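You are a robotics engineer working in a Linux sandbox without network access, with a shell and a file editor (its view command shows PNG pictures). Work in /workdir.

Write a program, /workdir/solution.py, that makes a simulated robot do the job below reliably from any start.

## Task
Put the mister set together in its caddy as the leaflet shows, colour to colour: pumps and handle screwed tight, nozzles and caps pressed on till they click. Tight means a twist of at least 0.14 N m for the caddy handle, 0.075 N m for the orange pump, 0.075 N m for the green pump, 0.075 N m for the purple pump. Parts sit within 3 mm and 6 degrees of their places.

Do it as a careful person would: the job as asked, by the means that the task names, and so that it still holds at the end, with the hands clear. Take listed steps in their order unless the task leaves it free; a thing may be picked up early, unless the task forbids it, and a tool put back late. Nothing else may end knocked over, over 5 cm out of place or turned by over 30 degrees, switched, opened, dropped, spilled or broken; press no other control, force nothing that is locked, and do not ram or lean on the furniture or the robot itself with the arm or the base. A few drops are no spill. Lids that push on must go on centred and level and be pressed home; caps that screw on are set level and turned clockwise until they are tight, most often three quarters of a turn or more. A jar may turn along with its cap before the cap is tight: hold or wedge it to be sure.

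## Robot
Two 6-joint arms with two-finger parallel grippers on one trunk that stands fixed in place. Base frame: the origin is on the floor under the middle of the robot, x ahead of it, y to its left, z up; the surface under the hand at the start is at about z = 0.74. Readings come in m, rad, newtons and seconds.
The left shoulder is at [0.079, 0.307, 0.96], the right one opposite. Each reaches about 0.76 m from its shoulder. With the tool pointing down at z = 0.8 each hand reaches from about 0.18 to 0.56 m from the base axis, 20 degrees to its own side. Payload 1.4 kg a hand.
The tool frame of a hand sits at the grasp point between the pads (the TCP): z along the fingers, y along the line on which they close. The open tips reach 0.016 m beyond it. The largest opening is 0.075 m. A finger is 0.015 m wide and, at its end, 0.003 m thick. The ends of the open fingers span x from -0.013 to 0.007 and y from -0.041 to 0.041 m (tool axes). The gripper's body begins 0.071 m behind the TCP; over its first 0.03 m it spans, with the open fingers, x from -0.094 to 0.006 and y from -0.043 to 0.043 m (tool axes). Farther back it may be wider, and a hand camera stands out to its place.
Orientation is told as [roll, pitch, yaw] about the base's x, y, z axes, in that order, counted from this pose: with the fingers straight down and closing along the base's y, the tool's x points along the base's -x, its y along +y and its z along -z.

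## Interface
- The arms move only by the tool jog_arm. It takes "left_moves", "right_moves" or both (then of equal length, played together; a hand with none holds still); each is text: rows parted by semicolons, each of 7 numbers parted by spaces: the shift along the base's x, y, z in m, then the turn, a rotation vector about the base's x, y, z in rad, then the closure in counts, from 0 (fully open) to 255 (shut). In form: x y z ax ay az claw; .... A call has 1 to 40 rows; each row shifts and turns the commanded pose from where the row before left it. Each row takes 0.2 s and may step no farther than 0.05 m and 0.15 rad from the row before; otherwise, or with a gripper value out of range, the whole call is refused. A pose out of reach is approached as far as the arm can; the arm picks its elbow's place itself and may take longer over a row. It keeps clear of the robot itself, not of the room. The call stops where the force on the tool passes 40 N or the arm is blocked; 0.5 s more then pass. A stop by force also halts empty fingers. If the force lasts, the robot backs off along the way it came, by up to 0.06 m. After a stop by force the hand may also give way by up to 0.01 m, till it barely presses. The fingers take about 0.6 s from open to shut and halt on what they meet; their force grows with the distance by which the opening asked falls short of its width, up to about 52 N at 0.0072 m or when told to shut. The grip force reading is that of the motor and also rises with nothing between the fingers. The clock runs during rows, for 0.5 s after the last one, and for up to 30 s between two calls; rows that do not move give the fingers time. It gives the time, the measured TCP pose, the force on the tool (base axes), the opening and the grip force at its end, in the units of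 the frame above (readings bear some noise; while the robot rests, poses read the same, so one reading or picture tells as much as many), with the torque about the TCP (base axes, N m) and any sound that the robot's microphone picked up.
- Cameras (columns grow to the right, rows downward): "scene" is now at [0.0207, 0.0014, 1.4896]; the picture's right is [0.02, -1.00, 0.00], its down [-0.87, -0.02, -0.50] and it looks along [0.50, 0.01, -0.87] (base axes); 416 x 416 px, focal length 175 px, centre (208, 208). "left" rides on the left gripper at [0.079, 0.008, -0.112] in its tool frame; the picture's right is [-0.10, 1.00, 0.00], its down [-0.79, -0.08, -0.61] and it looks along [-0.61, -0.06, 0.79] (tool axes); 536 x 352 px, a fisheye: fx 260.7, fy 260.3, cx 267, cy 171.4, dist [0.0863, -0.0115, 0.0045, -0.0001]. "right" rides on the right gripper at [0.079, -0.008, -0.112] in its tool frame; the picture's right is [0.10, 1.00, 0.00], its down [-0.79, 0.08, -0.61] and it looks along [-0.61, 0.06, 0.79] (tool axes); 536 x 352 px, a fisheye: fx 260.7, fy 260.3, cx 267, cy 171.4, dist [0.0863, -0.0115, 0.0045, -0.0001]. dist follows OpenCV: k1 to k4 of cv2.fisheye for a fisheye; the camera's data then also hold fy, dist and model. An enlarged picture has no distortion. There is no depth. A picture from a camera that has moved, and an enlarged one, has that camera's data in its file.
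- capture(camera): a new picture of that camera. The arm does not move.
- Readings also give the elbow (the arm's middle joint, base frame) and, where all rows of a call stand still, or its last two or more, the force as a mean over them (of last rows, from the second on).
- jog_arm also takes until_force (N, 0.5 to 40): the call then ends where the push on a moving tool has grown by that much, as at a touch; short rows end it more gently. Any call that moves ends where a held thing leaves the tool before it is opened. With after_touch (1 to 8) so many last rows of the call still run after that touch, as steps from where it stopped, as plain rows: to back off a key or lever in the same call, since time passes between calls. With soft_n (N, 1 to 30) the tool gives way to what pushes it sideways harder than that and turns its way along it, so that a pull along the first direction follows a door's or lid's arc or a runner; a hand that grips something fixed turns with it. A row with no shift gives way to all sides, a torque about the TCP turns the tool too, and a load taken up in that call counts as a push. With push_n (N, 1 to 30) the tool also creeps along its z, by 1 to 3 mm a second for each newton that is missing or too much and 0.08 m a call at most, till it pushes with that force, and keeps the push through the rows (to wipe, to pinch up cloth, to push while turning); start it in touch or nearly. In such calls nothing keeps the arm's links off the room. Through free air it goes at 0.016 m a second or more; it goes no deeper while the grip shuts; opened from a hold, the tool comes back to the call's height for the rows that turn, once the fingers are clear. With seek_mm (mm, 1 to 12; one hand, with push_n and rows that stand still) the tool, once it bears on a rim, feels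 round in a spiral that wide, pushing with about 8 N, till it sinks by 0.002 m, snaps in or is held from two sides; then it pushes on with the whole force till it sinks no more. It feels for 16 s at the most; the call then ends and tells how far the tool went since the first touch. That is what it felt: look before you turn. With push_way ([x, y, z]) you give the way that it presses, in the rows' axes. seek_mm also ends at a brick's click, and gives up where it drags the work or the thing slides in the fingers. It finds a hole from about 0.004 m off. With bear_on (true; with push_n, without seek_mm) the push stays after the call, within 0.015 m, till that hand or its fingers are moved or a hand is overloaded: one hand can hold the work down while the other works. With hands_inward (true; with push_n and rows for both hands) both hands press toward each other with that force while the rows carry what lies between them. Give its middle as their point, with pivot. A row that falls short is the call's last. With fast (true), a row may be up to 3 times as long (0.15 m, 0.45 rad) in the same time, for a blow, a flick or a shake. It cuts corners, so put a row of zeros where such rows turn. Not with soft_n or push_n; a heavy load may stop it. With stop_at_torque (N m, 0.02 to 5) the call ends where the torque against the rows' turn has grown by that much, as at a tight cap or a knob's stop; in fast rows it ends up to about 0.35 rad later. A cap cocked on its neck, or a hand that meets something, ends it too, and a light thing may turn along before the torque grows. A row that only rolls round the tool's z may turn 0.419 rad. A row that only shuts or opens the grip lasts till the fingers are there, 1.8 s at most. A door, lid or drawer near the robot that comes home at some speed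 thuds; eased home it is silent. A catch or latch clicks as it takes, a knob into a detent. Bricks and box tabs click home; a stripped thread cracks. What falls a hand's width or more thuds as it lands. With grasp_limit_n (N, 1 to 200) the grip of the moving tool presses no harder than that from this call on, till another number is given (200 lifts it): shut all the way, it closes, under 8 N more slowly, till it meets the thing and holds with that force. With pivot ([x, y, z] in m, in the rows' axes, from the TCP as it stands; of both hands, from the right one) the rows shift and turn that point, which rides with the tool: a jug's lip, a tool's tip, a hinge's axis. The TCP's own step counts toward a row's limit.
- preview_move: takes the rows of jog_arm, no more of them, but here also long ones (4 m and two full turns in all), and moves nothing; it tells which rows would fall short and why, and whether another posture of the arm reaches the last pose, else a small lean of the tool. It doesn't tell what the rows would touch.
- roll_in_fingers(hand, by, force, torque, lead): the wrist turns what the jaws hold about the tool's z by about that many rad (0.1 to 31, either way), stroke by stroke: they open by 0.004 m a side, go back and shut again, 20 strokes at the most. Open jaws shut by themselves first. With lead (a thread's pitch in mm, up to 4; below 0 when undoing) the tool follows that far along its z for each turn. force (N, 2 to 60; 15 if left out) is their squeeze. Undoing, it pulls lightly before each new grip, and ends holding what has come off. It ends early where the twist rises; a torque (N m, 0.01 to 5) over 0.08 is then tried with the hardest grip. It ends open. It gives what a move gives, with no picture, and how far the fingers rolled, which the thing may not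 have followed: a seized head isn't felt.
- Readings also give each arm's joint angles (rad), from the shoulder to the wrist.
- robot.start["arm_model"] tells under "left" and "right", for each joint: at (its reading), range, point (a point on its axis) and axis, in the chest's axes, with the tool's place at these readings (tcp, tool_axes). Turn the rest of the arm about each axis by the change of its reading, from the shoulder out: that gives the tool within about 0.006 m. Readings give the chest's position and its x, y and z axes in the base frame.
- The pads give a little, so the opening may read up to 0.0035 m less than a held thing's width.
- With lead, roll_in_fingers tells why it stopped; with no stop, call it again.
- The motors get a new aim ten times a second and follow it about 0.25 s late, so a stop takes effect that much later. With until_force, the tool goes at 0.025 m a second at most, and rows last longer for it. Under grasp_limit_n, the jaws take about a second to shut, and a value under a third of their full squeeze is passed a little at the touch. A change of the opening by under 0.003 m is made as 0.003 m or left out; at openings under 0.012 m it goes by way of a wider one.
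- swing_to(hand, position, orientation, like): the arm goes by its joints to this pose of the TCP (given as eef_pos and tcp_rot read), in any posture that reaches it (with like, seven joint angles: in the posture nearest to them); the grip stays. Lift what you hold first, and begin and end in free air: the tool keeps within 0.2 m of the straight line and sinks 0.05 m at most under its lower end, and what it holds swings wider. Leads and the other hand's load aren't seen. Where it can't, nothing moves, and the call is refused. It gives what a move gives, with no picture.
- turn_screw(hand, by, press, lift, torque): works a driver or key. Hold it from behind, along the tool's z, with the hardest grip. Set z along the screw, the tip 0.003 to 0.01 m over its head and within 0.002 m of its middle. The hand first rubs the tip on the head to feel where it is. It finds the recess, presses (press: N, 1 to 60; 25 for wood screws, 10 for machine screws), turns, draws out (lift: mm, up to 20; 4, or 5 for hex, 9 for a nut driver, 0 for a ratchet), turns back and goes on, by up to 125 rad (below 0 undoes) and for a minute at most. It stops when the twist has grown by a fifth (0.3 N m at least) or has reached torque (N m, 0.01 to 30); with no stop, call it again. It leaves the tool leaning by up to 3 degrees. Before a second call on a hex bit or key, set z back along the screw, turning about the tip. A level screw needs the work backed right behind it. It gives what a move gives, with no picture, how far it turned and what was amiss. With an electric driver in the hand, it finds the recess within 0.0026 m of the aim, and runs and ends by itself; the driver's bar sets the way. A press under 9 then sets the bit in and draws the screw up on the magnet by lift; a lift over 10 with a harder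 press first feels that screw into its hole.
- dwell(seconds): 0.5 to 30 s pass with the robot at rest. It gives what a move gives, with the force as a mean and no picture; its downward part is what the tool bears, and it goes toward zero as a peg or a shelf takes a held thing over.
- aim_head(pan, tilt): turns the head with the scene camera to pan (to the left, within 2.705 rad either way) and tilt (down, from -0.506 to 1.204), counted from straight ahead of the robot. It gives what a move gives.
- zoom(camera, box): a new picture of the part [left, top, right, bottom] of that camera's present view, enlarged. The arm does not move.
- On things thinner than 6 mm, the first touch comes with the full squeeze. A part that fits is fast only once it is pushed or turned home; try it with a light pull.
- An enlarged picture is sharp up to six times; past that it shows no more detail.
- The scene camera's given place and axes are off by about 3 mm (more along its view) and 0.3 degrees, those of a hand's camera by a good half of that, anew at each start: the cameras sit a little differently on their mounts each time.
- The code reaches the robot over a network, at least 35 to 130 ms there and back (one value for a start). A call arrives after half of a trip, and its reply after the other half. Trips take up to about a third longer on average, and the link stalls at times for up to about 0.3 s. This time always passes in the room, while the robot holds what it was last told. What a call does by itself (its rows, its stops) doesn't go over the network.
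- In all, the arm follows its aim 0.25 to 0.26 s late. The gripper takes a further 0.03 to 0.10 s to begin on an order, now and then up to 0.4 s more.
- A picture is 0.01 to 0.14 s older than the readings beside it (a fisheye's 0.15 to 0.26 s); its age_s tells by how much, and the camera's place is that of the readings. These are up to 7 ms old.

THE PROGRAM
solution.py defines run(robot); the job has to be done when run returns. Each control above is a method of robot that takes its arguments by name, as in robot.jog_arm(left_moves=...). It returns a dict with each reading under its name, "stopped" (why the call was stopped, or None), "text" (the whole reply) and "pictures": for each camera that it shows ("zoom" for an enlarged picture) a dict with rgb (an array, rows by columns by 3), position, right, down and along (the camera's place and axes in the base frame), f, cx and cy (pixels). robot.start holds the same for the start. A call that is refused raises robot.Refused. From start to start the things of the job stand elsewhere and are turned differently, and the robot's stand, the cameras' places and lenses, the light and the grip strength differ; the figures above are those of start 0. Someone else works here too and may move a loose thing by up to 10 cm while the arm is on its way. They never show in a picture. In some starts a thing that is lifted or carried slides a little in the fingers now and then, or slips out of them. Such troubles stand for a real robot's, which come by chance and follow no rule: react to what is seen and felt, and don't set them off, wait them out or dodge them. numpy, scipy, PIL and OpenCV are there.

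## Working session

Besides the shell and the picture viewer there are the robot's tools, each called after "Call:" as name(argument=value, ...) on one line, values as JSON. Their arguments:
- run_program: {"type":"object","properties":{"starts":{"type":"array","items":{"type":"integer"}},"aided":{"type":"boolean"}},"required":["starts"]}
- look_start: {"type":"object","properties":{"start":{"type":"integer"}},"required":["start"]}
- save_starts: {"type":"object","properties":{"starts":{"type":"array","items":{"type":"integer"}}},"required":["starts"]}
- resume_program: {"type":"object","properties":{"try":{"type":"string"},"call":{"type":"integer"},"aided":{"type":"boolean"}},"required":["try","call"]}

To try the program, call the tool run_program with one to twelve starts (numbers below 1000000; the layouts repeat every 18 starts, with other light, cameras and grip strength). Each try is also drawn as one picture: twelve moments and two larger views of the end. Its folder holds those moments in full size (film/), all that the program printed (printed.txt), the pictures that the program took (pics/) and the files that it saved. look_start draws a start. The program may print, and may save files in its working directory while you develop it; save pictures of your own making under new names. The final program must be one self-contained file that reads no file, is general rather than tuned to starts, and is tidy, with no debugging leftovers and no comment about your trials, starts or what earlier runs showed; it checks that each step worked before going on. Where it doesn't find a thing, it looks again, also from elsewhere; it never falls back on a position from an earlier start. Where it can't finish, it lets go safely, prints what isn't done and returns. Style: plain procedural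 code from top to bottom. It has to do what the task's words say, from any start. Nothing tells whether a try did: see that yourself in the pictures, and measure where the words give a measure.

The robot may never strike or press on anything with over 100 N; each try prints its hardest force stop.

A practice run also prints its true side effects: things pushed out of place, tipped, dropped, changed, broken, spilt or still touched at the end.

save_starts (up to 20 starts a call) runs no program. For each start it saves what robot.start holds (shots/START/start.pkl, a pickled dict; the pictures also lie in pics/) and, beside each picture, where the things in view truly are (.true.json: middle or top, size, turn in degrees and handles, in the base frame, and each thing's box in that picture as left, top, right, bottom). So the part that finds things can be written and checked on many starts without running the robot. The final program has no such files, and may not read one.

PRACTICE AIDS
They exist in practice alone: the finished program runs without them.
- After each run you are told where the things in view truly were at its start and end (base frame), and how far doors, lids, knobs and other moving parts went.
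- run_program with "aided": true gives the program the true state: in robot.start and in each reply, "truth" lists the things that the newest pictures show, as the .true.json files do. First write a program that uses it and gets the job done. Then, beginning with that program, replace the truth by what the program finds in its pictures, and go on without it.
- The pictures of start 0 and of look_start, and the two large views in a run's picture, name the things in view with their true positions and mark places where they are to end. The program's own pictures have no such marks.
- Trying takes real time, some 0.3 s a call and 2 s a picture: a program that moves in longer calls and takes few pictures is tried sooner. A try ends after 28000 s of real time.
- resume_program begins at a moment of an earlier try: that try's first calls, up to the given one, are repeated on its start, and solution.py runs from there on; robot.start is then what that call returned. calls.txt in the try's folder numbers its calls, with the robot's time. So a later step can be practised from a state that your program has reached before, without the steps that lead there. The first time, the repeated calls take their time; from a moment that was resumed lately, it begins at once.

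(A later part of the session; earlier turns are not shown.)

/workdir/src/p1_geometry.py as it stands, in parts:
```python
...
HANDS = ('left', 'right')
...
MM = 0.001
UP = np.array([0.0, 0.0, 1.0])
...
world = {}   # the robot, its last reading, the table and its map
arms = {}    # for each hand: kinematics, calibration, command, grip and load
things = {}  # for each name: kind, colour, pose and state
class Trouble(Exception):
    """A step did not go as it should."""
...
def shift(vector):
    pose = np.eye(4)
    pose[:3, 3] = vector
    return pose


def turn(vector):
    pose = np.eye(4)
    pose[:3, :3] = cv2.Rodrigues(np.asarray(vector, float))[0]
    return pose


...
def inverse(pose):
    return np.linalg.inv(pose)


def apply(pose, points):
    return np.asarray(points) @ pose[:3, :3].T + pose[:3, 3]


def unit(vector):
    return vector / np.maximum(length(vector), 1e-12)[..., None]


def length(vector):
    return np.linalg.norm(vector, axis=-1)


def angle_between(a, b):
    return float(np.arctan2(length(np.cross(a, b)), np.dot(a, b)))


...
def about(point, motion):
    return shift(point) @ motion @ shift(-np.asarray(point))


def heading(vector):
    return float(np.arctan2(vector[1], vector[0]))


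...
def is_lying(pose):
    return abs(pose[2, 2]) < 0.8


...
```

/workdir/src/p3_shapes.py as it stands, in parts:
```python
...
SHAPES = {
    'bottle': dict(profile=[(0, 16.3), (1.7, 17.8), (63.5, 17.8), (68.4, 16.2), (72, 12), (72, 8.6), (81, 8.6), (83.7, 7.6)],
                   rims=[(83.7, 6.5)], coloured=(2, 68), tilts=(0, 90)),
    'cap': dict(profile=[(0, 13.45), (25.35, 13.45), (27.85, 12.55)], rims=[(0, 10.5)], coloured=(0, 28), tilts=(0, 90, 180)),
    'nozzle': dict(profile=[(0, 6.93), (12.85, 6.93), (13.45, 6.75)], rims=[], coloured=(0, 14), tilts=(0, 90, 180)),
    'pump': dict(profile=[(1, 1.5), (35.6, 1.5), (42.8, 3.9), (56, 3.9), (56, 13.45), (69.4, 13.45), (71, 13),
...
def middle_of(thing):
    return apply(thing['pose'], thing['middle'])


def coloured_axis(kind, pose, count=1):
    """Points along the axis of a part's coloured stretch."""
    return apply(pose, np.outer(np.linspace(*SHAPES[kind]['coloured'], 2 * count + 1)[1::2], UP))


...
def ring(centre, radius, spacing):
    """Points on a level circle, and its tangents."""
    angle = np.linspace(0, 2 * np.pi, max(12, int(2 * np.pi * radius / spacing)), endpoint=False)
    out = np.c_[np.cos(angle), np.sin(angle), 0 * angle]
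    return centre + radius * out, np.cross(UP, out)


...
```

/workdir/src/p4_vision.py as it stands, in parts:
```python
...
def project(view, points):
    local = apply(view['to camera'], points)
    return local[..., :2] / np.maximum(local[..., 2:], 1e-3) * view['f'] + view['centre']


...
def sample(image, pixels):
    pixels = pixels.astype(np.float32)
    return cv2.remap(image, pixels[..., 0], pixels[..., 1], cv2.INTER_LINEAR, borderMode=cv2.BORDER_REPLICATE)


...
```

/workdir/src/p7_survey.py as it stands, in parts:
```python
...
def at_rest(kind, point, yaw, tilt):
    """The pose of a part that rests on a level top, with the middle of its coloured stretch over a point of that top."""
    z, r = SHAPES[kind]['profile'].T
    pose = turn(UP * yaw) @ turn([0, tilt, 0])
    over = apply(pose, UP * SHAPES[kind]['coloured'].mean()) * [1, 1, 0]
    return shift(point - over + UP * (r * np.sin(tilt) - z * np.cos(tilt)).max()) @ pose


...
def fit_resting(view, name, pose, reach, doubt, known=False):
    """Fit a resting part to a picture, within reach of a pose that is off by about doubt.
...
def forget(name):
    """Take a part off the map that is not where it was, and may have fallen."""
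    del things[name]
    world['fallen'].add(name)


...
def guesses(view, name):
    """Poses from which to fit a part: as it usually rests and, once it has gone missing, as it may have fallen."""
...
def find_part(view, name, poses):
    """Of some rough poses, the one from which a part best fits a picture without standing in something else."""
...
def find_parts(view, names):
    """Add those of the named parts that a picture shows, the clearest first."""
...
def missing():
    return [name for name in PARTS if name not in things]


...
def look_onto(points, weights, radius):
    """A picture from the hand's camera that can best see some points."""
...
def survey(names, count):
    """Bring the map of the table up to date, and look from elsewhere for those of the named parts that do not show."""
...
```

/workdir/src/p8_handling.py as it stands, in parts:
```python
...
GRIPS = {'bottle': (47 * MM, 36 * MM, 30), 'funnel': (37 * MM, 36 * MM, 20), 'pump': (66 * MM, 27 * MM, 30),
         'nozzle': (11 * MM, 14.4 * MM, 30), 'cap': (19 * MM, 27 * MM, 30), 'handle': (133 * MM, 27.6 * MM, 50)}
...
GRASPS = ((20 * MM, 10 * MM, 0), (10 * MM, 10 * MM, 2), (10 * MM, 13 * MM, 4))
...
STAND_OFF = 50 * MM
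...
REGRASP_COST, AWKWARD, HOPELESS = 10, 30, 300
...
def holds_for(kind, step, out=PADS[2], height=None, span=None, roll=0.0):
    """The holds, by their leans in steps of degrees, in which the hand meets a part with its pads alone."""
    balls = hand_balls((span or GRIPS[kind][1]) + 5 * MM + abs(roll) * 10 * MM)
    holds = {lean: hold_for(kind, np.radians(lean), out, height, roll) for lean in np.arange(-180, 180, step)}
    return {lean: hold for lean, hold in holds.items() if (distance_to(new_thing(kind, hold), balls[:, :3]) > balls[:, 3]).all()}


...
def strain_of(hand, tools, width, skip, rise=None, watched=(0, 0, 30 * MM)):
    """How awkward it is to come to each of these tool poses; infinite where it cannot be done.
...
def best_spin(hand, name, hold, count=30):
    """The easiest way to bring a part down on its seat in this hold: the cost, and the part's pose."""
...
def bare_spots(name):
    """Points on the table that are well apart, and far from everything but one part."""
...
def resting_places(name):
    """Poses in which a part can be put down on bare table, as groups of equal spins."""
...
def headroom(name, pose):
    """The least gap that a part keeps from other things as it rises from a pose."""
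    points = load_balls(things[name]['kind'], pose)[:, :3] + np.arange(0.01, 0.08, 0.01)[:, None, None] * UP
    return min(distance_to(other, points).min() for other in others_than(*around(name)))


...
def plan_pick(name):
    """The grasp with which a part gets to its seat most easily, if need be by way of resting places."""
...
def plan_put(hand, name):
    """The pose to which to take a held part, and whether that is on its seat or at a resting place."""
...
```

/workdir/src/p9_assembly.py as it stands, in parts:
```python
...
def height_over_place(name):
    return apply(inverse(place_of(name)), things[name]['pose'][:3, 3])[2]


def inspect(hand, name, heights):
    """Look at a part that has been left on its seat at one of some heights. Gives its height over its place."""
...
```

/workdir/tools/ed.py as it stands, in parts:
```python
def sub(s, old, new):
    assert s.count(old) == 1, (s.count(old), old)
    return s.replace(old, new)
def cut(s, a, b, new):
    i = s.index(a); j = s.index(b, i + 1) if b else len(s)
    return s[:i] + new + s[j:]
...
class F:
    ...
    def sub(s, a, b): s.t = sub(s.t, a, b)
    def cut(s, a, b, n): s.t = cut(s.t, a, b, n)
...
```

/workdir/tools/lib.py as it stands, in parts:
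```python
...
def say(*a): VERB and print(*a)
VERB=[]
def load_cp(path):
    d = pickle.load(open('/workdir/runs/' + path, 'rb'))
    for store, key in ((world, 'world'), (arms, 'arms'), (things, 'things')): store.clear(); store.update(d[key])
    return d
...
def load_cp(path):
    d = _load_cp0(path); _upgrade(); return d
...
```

View /workdir/tmp/m.png

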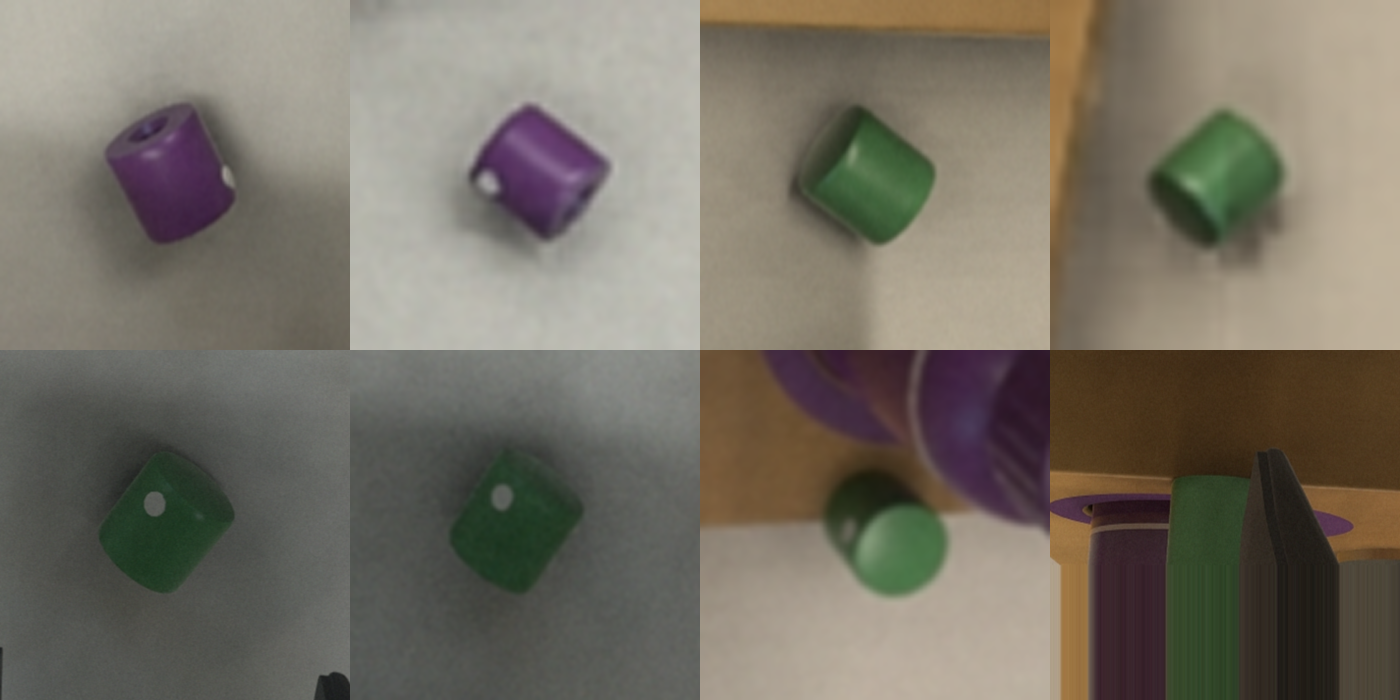

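```bash
cd /workdir && awk '/DROPPING handle/{f=1} f' runs/046_start120/dev.txt | grep -v "fit v\|plunge to\|CHECKPOINT\|  block \|   press " | head -20 | cut -c1-200; awk '/DROPPING orange cap/{f=1} f' runs/046_start106/dev.txt | grep -v "fit v\|plunge to\|CHECKPOINT\|  block \|   press " | head -5 | cut -c1-200; cat src/p6_planning.py; grep -n "def viewpoints" -A32 src/p5_calibration.py src/p4_vision.py
```

```text
[1188 2309s] DROPPING handle [508.6  280.63 823.69] [ 0.02 -0.    1.  ]
[1190 2310s]   ROBOT jog_arm ['heard: thud']
[1190 2312s] TROUBLE test drop ['attempt', 'make_room', 'move_aside', 'put_down', 'travel', 'travel', 'dropping']
[1201 2318s]    try v183 handle 0.88
[1201 2318s]   found handle 0.88 [492.19 391.8  754.15] [-0.92 -0.39  0.01]
[1201 2318s]    try v183 purple cap 1.00
[1201 2318s]   found purple cap 1.00 [381.41 298.96 741.68] [-0.  0.  1.]
[1201 2318s] END cpu 305
[931 1652s] DROPPING orange cap [638.23 170.02 828.4 ] [0.01 0.05 1.  ]
[933 1655s] TROUBLE test drop ['attempt', 'make_room', 'move_aside', 'put_down', 'travel', 'travel', 'dropping']
[947 1666s]    try v151 orange cap 0.67
[947 1666s] TROUBLE neither hand can get the green nozzle to its place ['attempt', 'put_in', 'put_in', 'pick', 'grasp', 'hover_at', 'plan_pick']
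[955 1666s]    try v152 orange cap 0.68
# ---------------------------------------------------------------- keeping clear of things

# The robot's plate, its arms' bases and its camera pole, as rounded boxes: low corner, high corner, rounding.
ROBOT_BODY = [((-0.2, -0.43, 0.79), (0.16, 0.43, 0.851), 0.01), ((0, 0, 0), (0, 0, 1.5), 0.04),
              ((0.06, 0.3, 0.8), (0.074, 0.3, 0.96), 0.056), ((0.06, -0.3, 0.8), (0.074, -0.3, 0.96), 0.056)]


def hand_balls(width):
    """The gripper and its camera as balls (x, y, z, radius) in the tool's frame."""
    balls = []
    for height in np.array([-14.5, -10, -5, 1, 8, 16, 25, 35, 46, 57]) * MM:
        back, front, thick = (np.interp(height, FINGER[:, 0], FINGER[:, i]) for i in (1, 2, 3))
        for x in np.linspace(back + thick / 2, front - thick / 2, int((front - back) / max(thick, 5 * MM)) + 2):
            balls += [(x, side * (width + thick) / 2, -height, thick / 2) for side in (-1, 1)]
    balls += [(x, y, -0.079, 0.015) for x in np.linspace(-0.082, -0.006, 5) for y in np.linspace(-0.032, 0.032, 4)]
    balls += [(-0.045, 0, -height, 0.032) for height in (0.11, 0.135, 0.16, 0.185)]
    balls += [(x, 0.1 * x * side, -0.124, 0.007) for x in np.linspace(0, 0.065, 6) for side in (-1, 1)]
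    balls += [(0.085, side * 0.008, -0.122, 0.017) for side in (-1, 1)]
    balls = np.array(balls)
    balls[:, 3] += 0.03 * (FINGER_TIP - balls[:, 2])
    return balls


def load_balls(kind, hold):
    """A held part as small balls in the tool's frame."""
    profile = SHAPES[kind]['profile']
    marks = np.vstack([np.linspace(a, b, int(length(b - a) / 0.008) + 2) for a, b in zip(profile, profile[1:])])
    points = np.vstack([ring(UP * z, r, 1.0)[0][::1 if r > 0.005 else 3] for z, r in marks])
    return np.c_[apply(hold, points), np.zeros(len(points))]


def clearance(hand, q, balls, skip=(), floor=0.0, reach_out=0.06):
    """For each set of motor angles, the least gap from the arm and the balls to the things and to a floor at the table.

    Gaps wider than reach_out do not matter.
    """
    arm = arms[hand]
    q = np.atleast_2d(q)
    tools, (_, joints, axes) = tool_at(hand, q), chain(arm, q)
    outward = unit(joints[:, 4] - joints[:, 5] - ((joints[:, 4] - joints[:, 5]) * axes[:, 5]).sum(1)[:, None] * axes[:, 5])
    links = [joints[:, 4] + 0.028 * outward] + [joints[:, 3] + s * (joints[:, 2] - joints[:, 3]) for s in (0, 0.2, 0.4)]
    centres = np.concatenate([balls[:, :3] @ tools[:, :3, :3].transpose(0, 2, 1) + tools[:, None, :3, 3], np.stack(links, 1)], 1)
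    radii = np.broadcast_to(np.r_[balls[:, 3], np.full(len(links), 0.042)], centres.shape[:2])
    gaps = np.minimum(centres[..., 2] - radii - world['table'] - floor, reach_out)
    for low, high, radius in ROBOT_BODY:
        near = centres[..., 0] - radii < high[0] + radius + 0.02
        outside = length(np.maximum(np.maximum(low - centres[near], centres[near] - high), 0)) - radius - radii[near]
        gaps[near] = np.minimum(gaps[near], 3 * outside)
    span = (length(centres - tools[:, None, :3, 3]) + radii).max(1)
    for name, thing in things.items():
        if name not in skip and name != arm['load']:
            reach = thing['extent'] + reach_out
            near = np.zeros(gaps.shape, bool)
            some = length(tools[:, :3, 3] - middle_of(thing)) < span + reach
            near[some] = length(centres[some] - middle_of(thing)) - radii[some] < reach
            gaps[near] = np.minimum(gaps[near], distance_to(thing, centres[near]) - radii[near])
    return gaps.min(1)


def balls_now(hand):
    arm = arms[hand]
    balls = hand_balls(arm['width'])
    return np.vstack([balls, load_balls(things[arm['load']]['kind'], arm['hold'])]) if arm['load'] else balls


def raised(hand, q):
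    """Motor angles above some others, with how much higher they are: straight up, or with the shoulder drawn back."""
    limits, heights = arms[hand]['range'], np.array([0.05, 0.1])
    straight, room = motor_angles(hand, np.array([shift(UP * height) @ tool_at(hand, q) for height in heights]))
    options = [(height, above) for height, above, spare in zip(heights, straight, room) if spare > 0.03 and np.abs(above - q).max() < 0.7]
    low, high = np.minimum(limits[:, 0] + 0.05, q), np.maximum(limits[:, 1] - 0.05, q)
    return options + [(0.4 * angle, np.clip(q + angle * np.array([0, -1, 0, 1, 0, 0]), low, high))
                      for angle in (0, 0.08, 0.18, 0.3, 0.45, 0.65)]


def travel(hand, goal, margin=0.025, pace=1.0, anyway=False):
    """Go to motor angles by the lowest of some arched ways that stays high and keeps a margin from everything."""
    start, balls = arms[hand]['q'], balls_now(hand)
    arms[hand]['goal'] = tool_at(hand, goal)
    ends = clearance(hand, [start, goal], balls)
    cruise = world['table'] + (0.095 if 'handle' in things else 0.16)
    best = (-np.inf, -np.inf, None)
    for first, last in sorted(itertools.product(raised(hand, start), raised(hand, goal)), key=lambda pair: pair[0][0] + pair[1][0]):
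        corners = [start, first[1], last[1], goal]
        path = np.vstack([np.linspace(a, b, int(np.abs(b - a).max() / 0.05) + 2) for a, b in zip(corners, corners[1:])])
        tools = tool_at(hand, path)
        gone, to_go = (length(tools[:, :3, 3] - tools[end, :3, 3]) for end in (0, -1))
        lowest = (tools[:, 2, :3] @ balls[:, :3].T).min(1) + tools[:, 2, 3]
        height = (lowest - np.minimum(cruise, np.minimum(lowest[0] + 0.4 * gone, lowest[-1] + 0.4 * to_go))).min()
        spare = (clearance(hand, path, balls) - np.minimum(margin, np.minimum(ends[0] + 0.15 * gone, ends[1] + 0.15 * to_go))).min()
        best = max(best, (min(spare, -0.002), min(height, -0.008), corners[1:]), key=lambda way: way[:2])
        if best[:2] == (-0.002, -0.008):
            break
    if best[0] < -0.6 * margin and not anyway:
        raise Trouble('no clear way for the %s arm' % hand)
    return follow(hand, best[2], pace)


def park(hand):
    """Fold an arm out to its side, clear of the other arm and of the scene camera's view."""
    aside = heading(world['facing'][:, 0]) * (1 if hand == 'left' else -1)
    parked = np.array([-1.4 - max(aside, 0), 0.0, 1.6, 1.42, np.pi / 2, 0.0])
    if np.abs(parked - arms[hand]['q']).max() > 0.1:
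        travel(hand, parked, 0.04, anyway=True)


def take_turn(hand):
    park(HANDS[1 - HANDS.index(hand)])


def viewpoint(hand, point, yaw, tilt, distance, lean=0.0):
    """The tool pose whose camera sees a point at a distance, just clear of the fingertips."""
    pose = turn(level(yaw) * lean) @ tool_pose([0, 0, 0], yaw, tilt)
    camera = pose @ arms[hand]['mount']
    return shift(point - apply(camera, unit(np.array([0, -0.33, 1])) * distance)) @ pose


def azimuth_from(hand, point):
    return heading(point - arms[hand]['point'][0])


def viewpoints(hand, point, distances, margin):
    """Motor angles from which a hand's camera sees a point, and where the camera then is."""
    poses = np.array([viewpoint(hand, point, azimuth_from(hand, point) + yaw, tilt, distance, lean) for yaw, tilt, distance, lean in
                      itertools.product(np.linspace(-1.5, 1.5, 7), (-0.25, 0, 0.25, 0.5), distances, (-0.4, 0, 0.4))])
    options, room = motor_angles(hand, poses)
    usable = (room > 0.1) & (clearance(hand, options, hand_balls(FULL_OPENING)) > margin)
    return options[usable], (poses[usable] @ arms[hand]['mount'])[:, :3, 3]


def look_from(hand, q, point, radius):
    take_turn(hand)
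    open_to(hand, FULL_OPENING)
    travel(hand, q, 0.04)
    rest(hand)
    return look(hand, point, radius)


def sight_caddy(hand, count):
    """Look at the caddy from postures that differ as much as they can, and calibrate on what is seen."""
    top = apply(things['caddy']['pose'], UP * CADDY_TOP)
    options, eyes = viewpoints(hand, top, (0.24, 0.3), 0.045)
    taken, reach, good = [np.zeros(6)], 0.035, 0
    while good < count and len(taken) <= min(len(options), good + 4):
        novelty = length((options[:, None] - np.array(taken)) * [1, 1, 1, 1, 1.5, 0.5]).min(1)
        taken.append(options[np.argmax(novelty * unit(eyes - top)[:, 2] ** (100 * reach))])
        view = look_from(hand, taken[-1], top, 0.11 + reach)
        pose, share, covariance = fit_caddy(view, reach)
        if share > 0.7:
            note_sighting(hand, view, pose, covariance)
            calibrate()
            good, reach = good + 1, max(reach * 0.6, 0.008)
    if good < min(count - 2, len(options)):
        raise Trouble('the %s camera does not find the caddy' % hand)
```

```bash
cd /workdir && sed -n 100,141p src/p3_shapes.py; cat src/p4_vision.py; grep -n "def is_lying" -A3 src/*.py; grep -n "def tool_pose" -A6 src/*.py; grep -n "def about" -A4 src/*.py
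```

```text
    """Points on a straight stretch, and its tangents."""
    count = max(1, int(length(b - a) / spacing))
    return a + (np.arange(count)[:, None] + 0.5) / count * (b - a), np.tile(unit(b - a), (count, 1))


def block_lines(kind, spacing):
    """The lines by which a block is known."""
    if kind == 'leaflet':
        lines = [stroke(np.array([0, y, 0.01]), np.array([0, y, LEAFLET_ROWS[-1]]), 3 * spacing) for y in LEAFLET_COLUMNS]
        return lines + [stroke(np.array([0, -0.2, z]), np.array([0, 0.2, z]), 3 * spacing) for z in LEAFLET_ROWS]
    if kind == 'rack':
        edges = [(a, b) for a, b in itertools.combinations(CORNERS, 2) if (a != b).sum() == 1 and max(a[2], b[2]) > 0]
        lines = [stroke(middle + a * half, middle + b * half, 2 * spacing) for middle, half in BLOCKS[kind][:2] for a, b in edges]
        return lines + [ring([0, y, 70 * MM], 5 * MM, spacing) for y in RACK_HOLES]
    side = np.array([[CADDY_HALF, -0.8 * CADDY_HALF, CADDY_TOP], [CADDY_HALF, 0.8 * CADDY_HALF, CADDY_TOP]])
    lines = [stroke(*apply(turn(UP * quarter * np.pi / 2), side), 2 * spacing) for quarter in range(4)]
    lines += [ring([*place, RING_TOP], RING_RADIUS, spacing) for place in SOCKETS.values()]
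    return lines + [ring([*FUNNEL_HOLE, CADDY_TOP], HOLE_RADIUS, spacing), ring(UP * DISC_TOP, DISC_RADIUS, spacing)]


def outline(kind, eye, spacing):
    """Points and tangents of the lines that a thing shows to an eye, all in the thing's own frame."""
    if kind in BLOCKS:
        return [np.vstack(column) for column in zip(*block_lines(kind, spacing))]
    profile = SHAPES[kind]['profile']
    lines = [ring(UP * z, r, spacing) for z, r in SHAPES[kind]['rims']]
    closed = np.vstack([[0, 0], profile, [profile[-1, 0], 0]])
    for before, (z, r), after in zip(closed, closed[1:], closed[2:]):
        points, tangents = ring(UP * z, r, spacing)
        sight = eye - points
        facing = [(sight * (np.cross(tangents, UP) * dz - UP * dr)).sum(1) > 0 for dz, dr in ((z, r) - before, after - (z, r))]
        keep = facing[0] != facing[1]
        lines.append((points[keep], tangents[keep]))
    for (z0, r0), (z1, r1) in zip(profile, profile[1:]):
        if z1 - z0 > 1.5 * MM:
            cosine = (r0 + (r1 - r0) / (z1 - z0) * (eye[2] - z0)) / max(length(eye[:2]), 1e-6)
            for side in (-1, 1) if abs(cosine) < 1 else ():
                out = level(heading(eye) + side * np.arccos(cosine))
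                lines.append(stroke(out * r0 + UP * z0, out * r1 + UP * z1, spacing * (3 if z1 - z0 > 0.08 else 1)))
    return [np.vstack(column) for column in zip(*lines)]


# ---------------------------------------------------------------- pictures and fitting shapes to them

SIGHT_STEPS = np.r_[np.arange(1.2, 30, 1.2), np.arange(30, 180, 3.0), np.arange(180, 400, 10.0)] * MM


def camera_pose(picture):
    pose = shift(picture['position'])
    pose[:3, :3] = Rotation.from_matrix(np.array([picture['right'], picture['down'], picture['along']]).T).as_matrix()
    return pose


def camera_now(camera):
    if camera == 'scene':
        return world['scene fix'] @ camera_pose(world['lens']['scene'])
    return tool_now(camera) @ arms[camera]['mount'] @ nudge(arms[camera]['errors'][18:24])


def project(view, points):
    local = apply(view['to camera'], points)
    return local[..., :2] / np.maximum(local[..., 2:], 1e-3) * view['f'] + view['centre']


def rays(view, pixels):
    pixels = (np.asarray(pixels, float) - view['centre']) / view['f']
    return np.concatenate([pixels, np.ones_like(pixels[..., :1])], -1) @ view['to camera'][:3, :3]


def on_level(view, pixels, height):
    """Where the rays through pixels meet a level plane."""
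    ray = rays(view, pixels)
    return view['eye'] + ray * ((height - view['eye'][2]) / np.minimum(ray[..., 2:], -1e-3))


def in_picture(view, pixels, border=3):
    return (pixels > border).all(-1) & (pixels < np.array(view['rgb'].shape[1::-1]) - 1 - border).all(-1)


def with_shades(view):
    """Add a smoothed picture, its logarithmic hue and brightness, whose steps count alike in light and shade, and its white.

    The brightest quarter is taken for the white of the table, unless it is unlike that of the camera's first picture.
    """
    view['smooth'] = cv2.GaussianBlur(view['rgb'].astype(np.float32), (0, 0), 0.9)
    shades = np.log(view['smooth'] + 12)
    grey = shades.mean(2, keepdims=True)
    view['shades'], view['blurred'] = np.dstack([2.5 * (shades - grey), grey]), {}
    some = view['smooth'][::4, ::4].reshape(-1, 3)
    white = np.log(np.median(some[some.sum(1) >= np.percentile(some.sum(1), 75)], axis=0) + 4)
    first = world['whites'].setdefault(view['camera'], white)
    view['white'] = white if np.ptp(white - first) < 0.05 and np.mean(white - first) > -0.25 else first
    return view


def look(camera, point, radius):
    """An enlarged picture of the ball of this radius round a point."""
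    lens = world['lens'][camera]
    local = apply(inverse(camera_now(camera)), point)
    off_axis = angle_between(local, UP)
    if camera == 'scene':
        bend, half = np.tan(min(off_axis, 1.2)), radius / max(local[2], 0.1) * lens['f']
    else:
        bend = off_axis * (1 + sum(k * off_axis ** (2 * i + 2) for i, k in enumerate(lens['dist'])))
        half = np.arctan(radius / length(local)) * lens['f']
    size = np.array(lens['rgb'].shape[1::-1])
    half = np.clip(half, 30, size[1] / 2)
    middle = np.clip(unit(local[:2]) * bend * lens['f'] + [lens['cx'], lens['cy']], half, size - half)
    box = [int(v) for v in np.r_[middle - half, middle + half]]
    picture = world['robot'].zoom(camera=camera, box=box)['pictures']['zoom']
    pose = camera_now(camera)
    return with_shades({'camera': camera, 'rgb': picture['rgb'], 'f': picture['f'], 'eye': pose[:3, 3],
                        'centre': np.array([picture['cx'], picture['cy']]) - 0.5, 'to camera': inverse(pose)})


def hidden(view, points, solids, margin):
    """Which points lie behind one of the solids or behind the camera's own fingers."""
    ways = unit(view['eye'] - points)
    out = np.zeros(len(points), bool)
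    for solid in solids:
        near = ~out & (length(np.cross(middle_of(solid) - points, ways)) < solid['extent'] + margin)
        if near.any():
            out[near] = (distance_to(solid, points[near, None] + ways[near, None] * SIGHT_STEPS[:, None]) < margin).any(1)
    if view['camera'] != 'scene':
        to_tool = inverse(tool_now(view['camera']))
        out |= behind_fingers(apply(to_tool, view['eye']), apply(to_tool, points), arms[view['camera']]['width'])
    return out


def visible_lines(view, pieces, pose, others):
    """The lines that a rigid group of pieces (kind, pose in the group) shows at a pose, in the group's frame."""
    own = [new_thing(kind, pose @ inner) for kind, inner in pieces]
    spacing = min(6 * length(pose[:3, 3] - view['eye']) / view['f'], own[0]['extent'] / 4)
    points, tangents = [], []
    for kind, inner in pieces:
        local, tangent = outline(kind, apply(inverse(pose @ inner), view['eye']), spacing)
        points.append(apply(inner, local))
        tangents.append(tangent @ inner[:3, :3].T)
    points, tangents = np.vstack(points), np.vstack(tangents)
    placed = apply(pose, points)
    keep = in_picture(view, project(view, placed))
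    keep[keep] = ~hidden(view, placed[keep], own, -0.15 * MM)
    keep[keep] = ~hidden(view, placed[keep], others, max(1.0 * MM, spacing / 3))
    return points[keep], tangents[keep]


def pixels_and_normals(view, pose, points, tangents):
    pixels = project(view, apply(pose, points))
    along = unit(project(view, apply(pose, points + 1e-4 * tangents)) - pixels)
    return pixels, np.c_[along[:, 1], -along[:, 0]]


def sample(image, pixels):
    pixels = pixels.astype(np.float32)
    return cv2.remap(image, pixels[..., 0], pixels[..., 1], cv2.INTER_LINEAR, borderMode=cv2.BORDER_REPLICATE)


def find_edges(view, pixels, normals, reach):
    """For each pixel, how far along its normal the clearest edge lies, and whether there is one."""
    offsets = np.arange(-reach - 1.5, reach + 1.6, 0.5)
    colours = sample(view['smooth'], pixels[:, None] + offsets[:, None] * normals[:, None])
    steps = (colours[:, 4:] - colours[:, :-4]) / (colours.mean(1, keepdims=True) + 12)
    grey = steps.mean(2, keepdims=True)
    change = np.hypot(2.5 * length(steps - grey), grey[..., 0])
    before, middle, after, offsets = change[:, :-2], change[:, 1:-1], change[:, 2:], offsets[3:-3]
    peaks = middle * (middle >= before) * (middle >= after)
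    pick = np.arange(len(pixels)), np.argmax(peaks * np.exp(-0.5 * (offsets / reach) ** 2), 1)
    bend = np.minimum(before[pick] - 2 * middle[pick] + after[pick], -1e-9)
    return offsets[pick[1]] + 0.25 * np.clip((before[pick] - after[pick]) / bend, -1, 1), peaks[pick] > 0.05


def best_slide(view, pixels, normals, reach):
    """The shift in the picture, within reach, that lays lines on the most edges."""
    step = max(1, round(reach / 12))
    if step not in view['blurred']:
        view['blurred'][step] = cv2.GaussianBlur(view['shades'], (0, 0), step)
    shades = view['blurred'][step]
    slides = np.array([s for s in itertools.product(np.arange(-reach, reach + step, step), repeat=2) if np.hypot(*s) <= reach])
    thin = max(1, len(pixels) // 80)
    spots, across = pixels[::thin] + slides[:, None], normals[::thin] * 1.5 * step
    change = length(sample(shades, spots + across) - sample(shades, spots - across))
    score = np.tanh(change / 0.3).mean(1) * (1 - 0.15 * (length(slides) / reach) ** 2)
    return slides[np.argmax(score)]


def fit(view, pieces, pose, frame, spread, reach, others=(), blur=0.25 * MM):
    """Fit a group of pieces to a picture's edges, starting within reach of a pose.

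    The group may shift along and turn about the axes of frame, by about spread. It may also seem larger or smaller
    than it is, by about blur. Gives the pose, the share of its lines that lie on edges, and the covariance of the six
    changes.
    """
    spread = np.asarray(spread, float)
    to_frame = inverse(frame) @ pose
    points, tangents = visible_lines(view, pieces, pose, others)
    if len(points) < 15:
        return pose, 0.0, np.diag(spread ** 2)
    scale = view['f'] / length(pose[:3, 3] - view['eye'])
    slide = best_slide(view, *pixels_and_normals(view, pose, points, tangents), max(3.0, reach * scale))
    change = np.zeros(7)
    for search in (None, 12, 9, 7, 5, 4, 3, 2.5, 2.5):
        now = frame @ nudge(change[:6] * spread) @ to_frame
        if search in (12, 7, 3):
            points, tangents = visible_lines(view, pieces, now, others)
            if len(points) < 15:
                return pose, 0.0, np.diag(spread ** 2)
        pixels, normals = pixels_and_normals(view, now, points, tangents)
        swell = ((pixels - pixels.mean(0)) * normals).sum(1)
        swell *= blur * scale * (pieces[0][0] in SHAPES) / (np.sqrt(np.mean(swell ** 2)) + 1)
        pixels = pixels + change[6] * swell[:, None] * normals
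        found, good = (normals @ slide, np.ones(len(points), bool)) if search is None else find_edges(view, pixels, normals, search)
        edges = pixels + found[:, None] * normals
        for _ in range(3):
            trials = [frame @ nudge((change[:6] + 1e-3 * e) * spread) @ to_frame for e in np.vstack([np.zeros(6), np.eye(6)])]
            gaps = np.array([((project(view, apply(trial, points)) - edges) * normals).sum(1) + change[6] * swell for trial in trials])
            slope = np.c_[(gaps[1:] - gaps[0]).T / 1e-3, swell * (abs(change[6]) < 2.5)]
            weight = good / (1 + (gaps[0] / (0.35 * (search or 100))) ** 2) * min(1.0, 60 / len(points))
            information = slope.T @ (slope * weight[:, None]) + np.eye(7)
            change = change - np.linalg.solve(information, slope.T @ (weight * gaps[0]) + change * ([1] * 6 + [abs(change[6]) < 2.5]))
            change[6] = np.clip(change[6], -2.5, 2.5)
    share = float(np.mean(good & (np.abs(gaps[0]) < 1.5)))
    return frame @ nudge(change[:6] * spread) @ to_frame, share, inverse(information)[:6, :6] * np.outer(spread, spread)


def fit_widely(view, pieces, pose, frame, spread, reach, others=(), starts=14):
    """Fit from starts that are scattered about a pose, till one fit is plainly right."""
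    best = fit(view, pieces, pose, frame, spread, reach, others)
    for six in np.random.default_rng(0).uniform(-1.2, 1.2, (starts - 1, 6)) * spread:
        if best[1] > 0.87:
            break
        other = fit(view, pieces, frame @ nudge(six) @ inverse(frame) @ pose, frame, spread, reach, others)
        best = other if other[1] > best[1] + 0.06 else best
    return best


src/p1_geometry.py:108:def is_lying(pose):
src/p1_geometry.py-109-    return abs(pose[2, 2]) < 0.8
src/p1_geometry.py-110-
src/p1_geometry.py-111-
src/p1_geometry.py:103:def tool_pose(position, yaw, tilt=0.0):
src/p1_geometry.py-104-    """Fingers down, leaning towards yaw by tilt; the jaws close level and the camera is on the side away from yaw."""
src/p1_geometry.py-105-    return shift(position) @ turn(UP * yaw) @ turn([0, -tilt, 0]) @ FINGERS_DOWN
src/p1_geometry.py-106-
src/p1_geometry.py-107-
src/p1_geometry.py-108-def is_lying(pose):
src/p1_geometry.py-109-    return abs(pose[2, 2]) < 0.8
src/p1_geometry.py:91:def about(point, motion):
src/p1_geometry.py-92-    return shift(point) @ motion @ shift(-np.asarray(point))
src/p1_geometry.py-93-
src/p1_geometry.py-94-
src/p1_geometry.py-95-def heading(vector):
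```

```bash
cd /workdir && cp -r src src_bak_046 && cat tools/ed.py && cat > tmp/ed1.py <<'EOF'
import sys; sys.path.insert(0,'tools')
from ed import F
with F('p3') as f:
    f.sub("coloured=(20, 41), tilts=(64, 180))", "coloured=(20, 41), tilts=(64, 180, 0))")
    f.sub("""
# Other things are sets of boxes""", """# The radius of the opening in the foot of those parts whose outline does not tell one end from the other.
MOUTHS = {'nozzle': 2.9 * MM, 'cap': 10.5 * MM}

# Other things are sets of boxes""")
with F('p7') as f:
    f.sub('''def look_onto(points, weights, radius):
    """A picture from the hand's camera that can best see some points."""''', '''def look_onto(points, weights, radius, axis=UP):
    """A picture from the hand's camera that can best see some points, as nearly along an axis as may be."""''')
    f.sub("score = (weights @ clear) * (1 + unit(eye - middle)[2]) / np.sqrt(length(eye - middle)) / (1 + 0.05 * q[5] ** 2)",
          "score = (weights @ clear) * (1 + abs(unit(eye - middle) @ axis)) / np.sqrt(length(eye - middle)) / (1 + 0.05 * q[5] ** 2)")
    f.cut('def look_closely(name):', 'def survey(names, count):', '''def close_view(name, radius, axis=UP):
    """A picture of a part from close by."""
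    middle = coloured_axis(things[name]['kind'], things[name]['pose'])[0]
    view = look_onto(np.vstack([middle, ring(middle, 0.02, 1)[0]]), np.r_[6.0, np.ones(12)], radius, axis)
    if not view:
        raise Trouble('neither camera gets a view of the %s' % name)
    return view


def look_closely(name):
    """Tell from close by how a part rests."""
    view, thing = close_view(name, 0.09), things.pop(name)
    find_parts(view, missing(), {name: [thing['pose']]})
    if name not in things:
        world['fallen'].add(name)
        raise Trouble('the %s is not where it seemed to be' % name)
    things[name].update({'out of sight': thing.get('out of sight'), 'seen closely': True})


def shows_mouth(view, kind, pose, end):
    """Whether a picture shows an opening in a part's end at a height along its axis."""
    inner, outer = (sample(view['shades'], project(view, apply(pose, ring(UP * end, MOUTHS[kind] + off, 1)[0]))[None])[0]
                    for off in (-1.1 * MM, 1.1 * MM))
    say('   mouth %.3f' % np.median(length(inner - outer)), np.sort(length(inner - outer)))
    return np.median(length(inner - outer)) > 0.1


def find_mouth(name):
    """Tell which way a nozzle or cap points, by looks from above and along its axis."""
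    thing = things[name]
    kind, height = thing['kind'], SHAPES[thing['kind']]['height']
    turns = [(0, 0)] + [(yaw, np.pi / 2) for yaw in np.linspace(0, np.pi, 12, endpoint=False)]
    scores, axis = np.zeros(len(turns)), UP
    for count in range(4):
        view = close_view(name, thing['extent'] + 12 * MM, 10 * axis)
        foot = middle_of(thing) - UP * (SHAPES[kind]['radius'] if is_lying(thing['pose']) else height / 2)
        fits = [fit_resting(view, name, at_rest(kind, foot, yaw, tilt), 8 * MM, 5 * MM) for yaw, tilt in turns]
        scores += [score for score, _ in fits]
        score, pose = fits[np.argmax(scores)]
        axis, facing = pose[:3, 2], unit(view['eye'] - foot) @ pose[:3, 2]
        say('   mouth view', count, 'facing %.2f' % facing, scores)
        if score < 0.5:
            break
        thing['pose'] = pose
        if abs(facing) > (0.5 if is_lying(pose) and count else 0.9 - 0.08 * count):
            if shows_mouth(view, kind, pose, height * (facing > 0)) == (facing > 0):
                thing['pose'] = pose @ about(thing['middle'], turn([0, np.pi, 0]))
            thing.update({'way up': thing['pose'][:3, 2], 'seen closely': True})
            say('   way up', thing['way up'])
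            return
    forget(name)
    raise Trouble('the %s does not show which way it points' % name)


''')
    f.sub('''def find_parts(view, names):
    """Add those of the named parts that a picture shows, the clearest first."""''', '''def find_parts(view, names, hints=None):
    """Add those of the named parts that a picture shows, the clearest first; hints are likely poses for some of them."""''')
    f.sub("*find_part(view, name, guesses(view, name)))\n                _, score", "*find_part(view, name, (hints or {}).get(name, []) + guesses(view, name)))\n                _, score")
with F('p8') as f:
    f.sub("""'bottle': [(20 * MM, 36 * MM, 0)],
               **{""", """'bottle': [(20 * MM, 36 * MM, 0)],
               'funnel': [(33 * MM, 36 * MM, 0), (5 * MM, 8 * MM, 0)],
               **{""")
    f.sub("REGRASP_COST, AWKWARD, HOPELESS = 10, 30, 300", "TIPPING_COST, REGRASP_COST, AWKWARD, HOPELESS = 6, 10, 30, 300")
    f.cut('def resting_strain(', 'def headroom(', '''def may_be_tipped(name):
    """Whether a part may need turning over, and is squat enough to be let go on its edge to that end."""
    return name in world['fallen'] and SHAPES[things[name]['kind']]['height'] < 50 * MM


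def on_edge(name, poses):
    """Poses on the table from which a part tips over into one of some resting poses."""
    z, r = SHAPES[things[name]['kind']]['profile'].T
    poses = np.concatenate([poses @ about(things[name]['middle'], turn([0, angle, 0])) for angle in (-0.5, 0.5)])
    upright = poses[:, 2, 2:3]
    poses[:, 2, 3] = world['table'] + (r * np.sqrt(1 - upright ** 2) - z * upright).max(1)
    return poses


def resting_strain(hand, name, places, hold):
    """For each resting place, the strain of its easiest spin in this hold, and that spin."""
    width = GRIPS[things[name]['kind']][1] + GRASPS[0][0]
    cost = strain_of(hand, np.concatenate(places) @ inverse(hold), width, [name], STAND_OFF)
    groups = np.split(cost, np.cumsum([len(place) for place in places])[:-1])
    return np.array([group.min() for group in groups]), [place[np.argmin(group)] for place, group in zip(places, groups)]


def stops_for(name):
    """The places where a part may be let go on its way, and the cost of getting it from each to its seat."""
    places = resting_places(name)
    if not places:
        return None
    holds = list(itertools.product(HANDS, holds_for(things[name]['kind'], 10, GRASPS[2 * may_be_tipped(name)][1]).values()))
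    edges = [on_edge(name, place) for place in places if may_be_tipped(name)]
    strain = np.array([resting_strain(hand, name, places + edges, hold)[0] for hand, hold in holds])
    holding = direct = np.array([0.0 if things[name].get('aside') else best_spin(hand, name, hold)[0] for hand, hold in holds])
    for _ in range(3):
        resting = (strain[:, :len(places)] + holding[:, None]).min(0) + REGRASP_COST
        resting = np.r_[resting, resting[:len(edges)] + TIPPING_COST]
        holding = np.minimum(direct, (strain + resting).min(1))
    return places + edges, np.minimum(resting, HOPELESS)


def way_on(hand, name, hold, stops):
    """The easiest way on for a part in a hold: the cost, the part's next pose, and whether that is on its seat."""
    way = (*best_spin(hand, name, hold, 60), True)
    if stops:
        strain, poses = resting_strain(hand, name, stops[0], hold)
        k = np.argmin(strain + stops[1])
        way = min(way, (strain[k] + stops[1][k], poses[k], False), key=lambda option: option[0])
    return way


''')
    f.sub("""        look_closely(name)
    plan, thing = plan_pick(name), things[name]
""", """        look_closely(name)
    thing = things[name]
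    if (thing['kind'] in MOUTHS and name in world['fallen'] and thing['state'] == 'loose'
            and thing.get('way up', np.zeros(3)) @ thing['pose'][:3, 2] < 0.9):
        find_mouth(name)
    plan = plan_pick(name)
""")
    f.sub("""    things[name]['pose'] = shift((things[name]['pose'] - pose)[:3, 3] * [1, 1, 0]) @ pose
""", """    things[name]['pose'] = settled(things[name]['kind'], things[name]['pose'])
""")
    f.sub('''def put_down(hand, name, pose):''', '''def settled(kind, pose):
    """The resting pose that is nearest to the pose in which a part is let go over the table."""
    tilt = min(SHAPES[kind]['tilts'], key=lambda tilt: abs(tilt - angle_between(pose[:3, 2], UP)))
    return at_rest(kind, np.r_[coloured_axis(kind, pose)[0, :2], world['table']], heading(pose[:, 2]), tilt)


def put_down(hand, name, pose):''')
with F('p9') as f:
    f.sub("    height, turned, tightened, sunk = inspect(hand, name, [height_over_place(name)]), 0.0, 0.0, 0.0\n",
          "    height, turned, tightened, sunk = inspect(hand, name, [height_over_place(name)]), things[name].get('turned', 0.0), 0.0, 0.0\n")
    f.sub("        if turned > np.radians(2200):", "        if turned > np.radians(2600):")
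    f.sub("        turned += angle\n", "        turned = things[name]['turned'] = turned + angle\n")
EOF
python3 tmp/ed1.py && cat > tmp/f3.py <<'EOF'
import sys,time; sys.path.insert(0,'tools')
from lib import *
import glob
rng=np.random.default_rng(int(sys.argv[1])); VERB.append(1)
for kind,tilts in (('nozzle',(90,90,180)),('cap',(90,180)),('funnel',(64,180,0)),('handle',(89.5,89.5))):
  for tilt in tilts:
    f=rng.choice(sorted(glob.glob('runs/045_start*/cp_*%s_*.pkl'%kind))); load_cp(f[5:])
    name=' '.join(f.split('cp_')[1].split('_')[:-1])
    if name not in things: continue
    world['fallen']={name}; spots=bare_spots(name)
    things[name].update(state='loose',pose=at_rest(kind,spots[rng.integers(len(spots))],rng.uniform(0,6.28),np.radians(tilt)))
    print('==',f,tilt,things[name]['pose'][:3,3]*1000,things[name]['pose'][:3,2]); t0=time.time()
    try:
        for k in range(4):
            p=plan_pick(name); h=p['hand']; arms[h].update(load=name,hold=p['hold'],width=p['span']); things[name]['state']='held'
            pose,seat=plan_put(h,name); arms[h]['load']=None
            if seat: break
            things[name].update(state='loose',pose=settled(kind,pose))
    except Trouble as e: print('TROUBLE',e.args[0])
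    print('   t %.0f'%(time.time()-t0))
EOF
OMP_NUM_THREADS=1 timeout 560 python3 tmp/f3.py 1
```

```text
def sub(s, old, new):
    assert s.count(old) == 1, (s.count(old), old)
    return s.replace(old, new)
def cut(s, a, b, new):
    i = s.index(a); j = s.index(b, i + 1) if b else len(s)
    return s[:i] + new + s[j:]
import glob
class F:
    def __init__(s, n): s.p = glob.glob('/workdir/src/%s*.py' % n)[0]
    def __enter__(s): s.t = open(s.p).read(); return s
    def sub(s, a, b): s.t = sub(s.t, a, b)
    def cut(s, a, b, n): s.t = cut(s.t, a, b, n)
    def __exit__(s, e, *a):
        if e is None: open(s.p, 'w').write(s.t)
== runs/045_start94/cp_orange_nozzle_753.pkl 90 [371.67  38.42 748.09] [0.62 0.79 0.  ]
 plan orange nozzle left lean -70 span 14 roll 0.00 open 24 grasp 4.9 total 10.7
 put: cost 5.8 seat [-0. -0.  1.]
   t 0
== runs/045_start97/cp_orange_nozzle_687.pkl 180 [ 633.14 -199.1   753.65] [-0.  0. -1.]
 plan orange nozzle right lean 152 span 14 roll 0.00 open 34 grasp 5.1 total 29.3
 put: cost 24.2 [ 403.24 -185.71  752.57] [ 0.28 -0.83 -0.48]
 plan orange nozzle right lean -70 span 14 roll 0.00 open 24 grasp 4.8 total 10.7
 put: cost 5.9 seat [-0.01  0.    1.  ]
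   t 18
== runs/045_start97/cp_purple_cap_773.pkl 90 [ 457.07 -165.31  753.65] [ 0.47 -0.88  0.  ]
 plan purple cap right lean 90 span 27 roll 0.00 open 47 grasp 0.9 total 16.0
 put: cost 15.1 [398.96 -22.92 753.65] [-0.8 -0.6  0. ]
 plan purple cap left lean -50 span 27 roll 0.00 open 47 grasp 2.4 total 5.6
 put: cost 3.2 seat [-0.  0.  1.]
   t 21
== runs/045_start92/cp_orange_cap_825.pkl 180 [257.99 356.57 770.06] [-0. -0. -1.]
 plan orange cap left lean -140 span 27 roll 0.00 open 47 grasp 1.5 total 19.0
 put: cost 17.6 [253.71 343.24 755.66] [0.31 0.95 0.  ]
 plan orange cap left lean -60 span 27 roll 0.00 open 47 grasp 0.9 total 5.6
 put: cost 4.7 seat [-0.01 -0.    1.  ]
   t 13
== runs/045_start101/cp_funnel_86.pkl 64 [569.06  91.08 744.41] [ 0.02 -0.9   0.44]
 plan funnel left lean -90 span 36 roll 0.00 open 56 grasp 2.7 total 16.6
 put: cost 13.9 [418.18  92.31 744.41] [-0.44 -0.78  0.44]
 plan funnel left lean -30 span 36 roll 0.00 open 56 grasp 1.4 total 2.6
 put: cost 1.2 seat [0. 0. 1.]
   t 9
== runs/045_start101/cp_funnel_102.pkl 180 [ 480.06 -181.24  782.69] [-0.  0. -1.]
 plan funnel right lean -138 span 8 roll 0.00 open 28 grasp 2.0 total 23.6
 put: cost 21.6 [385.08  46.48 761.57] [ 0.67  0.74 -0.05]
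 plan funnel left lean -50 span 36 roll 0.00 open 56 grasp 0.6 total 4.0
 put: cost 3.4 seat [0. 0. 1.]
   t 16
== runs/045_start104/cp_funnel_95.pkl 0 [444.01 222.16 741.01] [0. 0. 1.]
 plan funnel left lean -20 span 36 roll 0.00 open 56 grasp 0.4 total 2.0
 put: cost 1.6 seat [0. 0. 1.]
   t 0
== runs/045_start95/cp_handle_876.pkl 89.5 [347.46  65.6  753.94] [0.67 0.75 0.01]
 plan handle left lean -70 span 28 roll 0.00 open 48 grasp 0.6 total 16.5
 put: cost 15.9 [ 402.73 -214.27  740.96] [0. 0. 1.]
 plan handle right lean -30 span 28 roll 0.00 open 48 grasp 0.8 total 2.0
 put: cost 1.2 seat [-0.  0.  1.]
   t 7
== runs/045_start92/cp_handle_868.pkl 89.5 [492.64 -46.86 755.19] [0.29 0.96 0.01]
 plan handle left lean 70 span 28 roll 0.00 open 48 grasp 2.8 total 18.9
 put: cost 16.1 [308.43 389.06 742.21] [0. 0. 1.]
 plan handle left lean -30 span 28 roll 0.00 open 48 grasp 0.8 total 2.0
 put: cost 1.2 seat [0. 0. 1.]
   t 5
```

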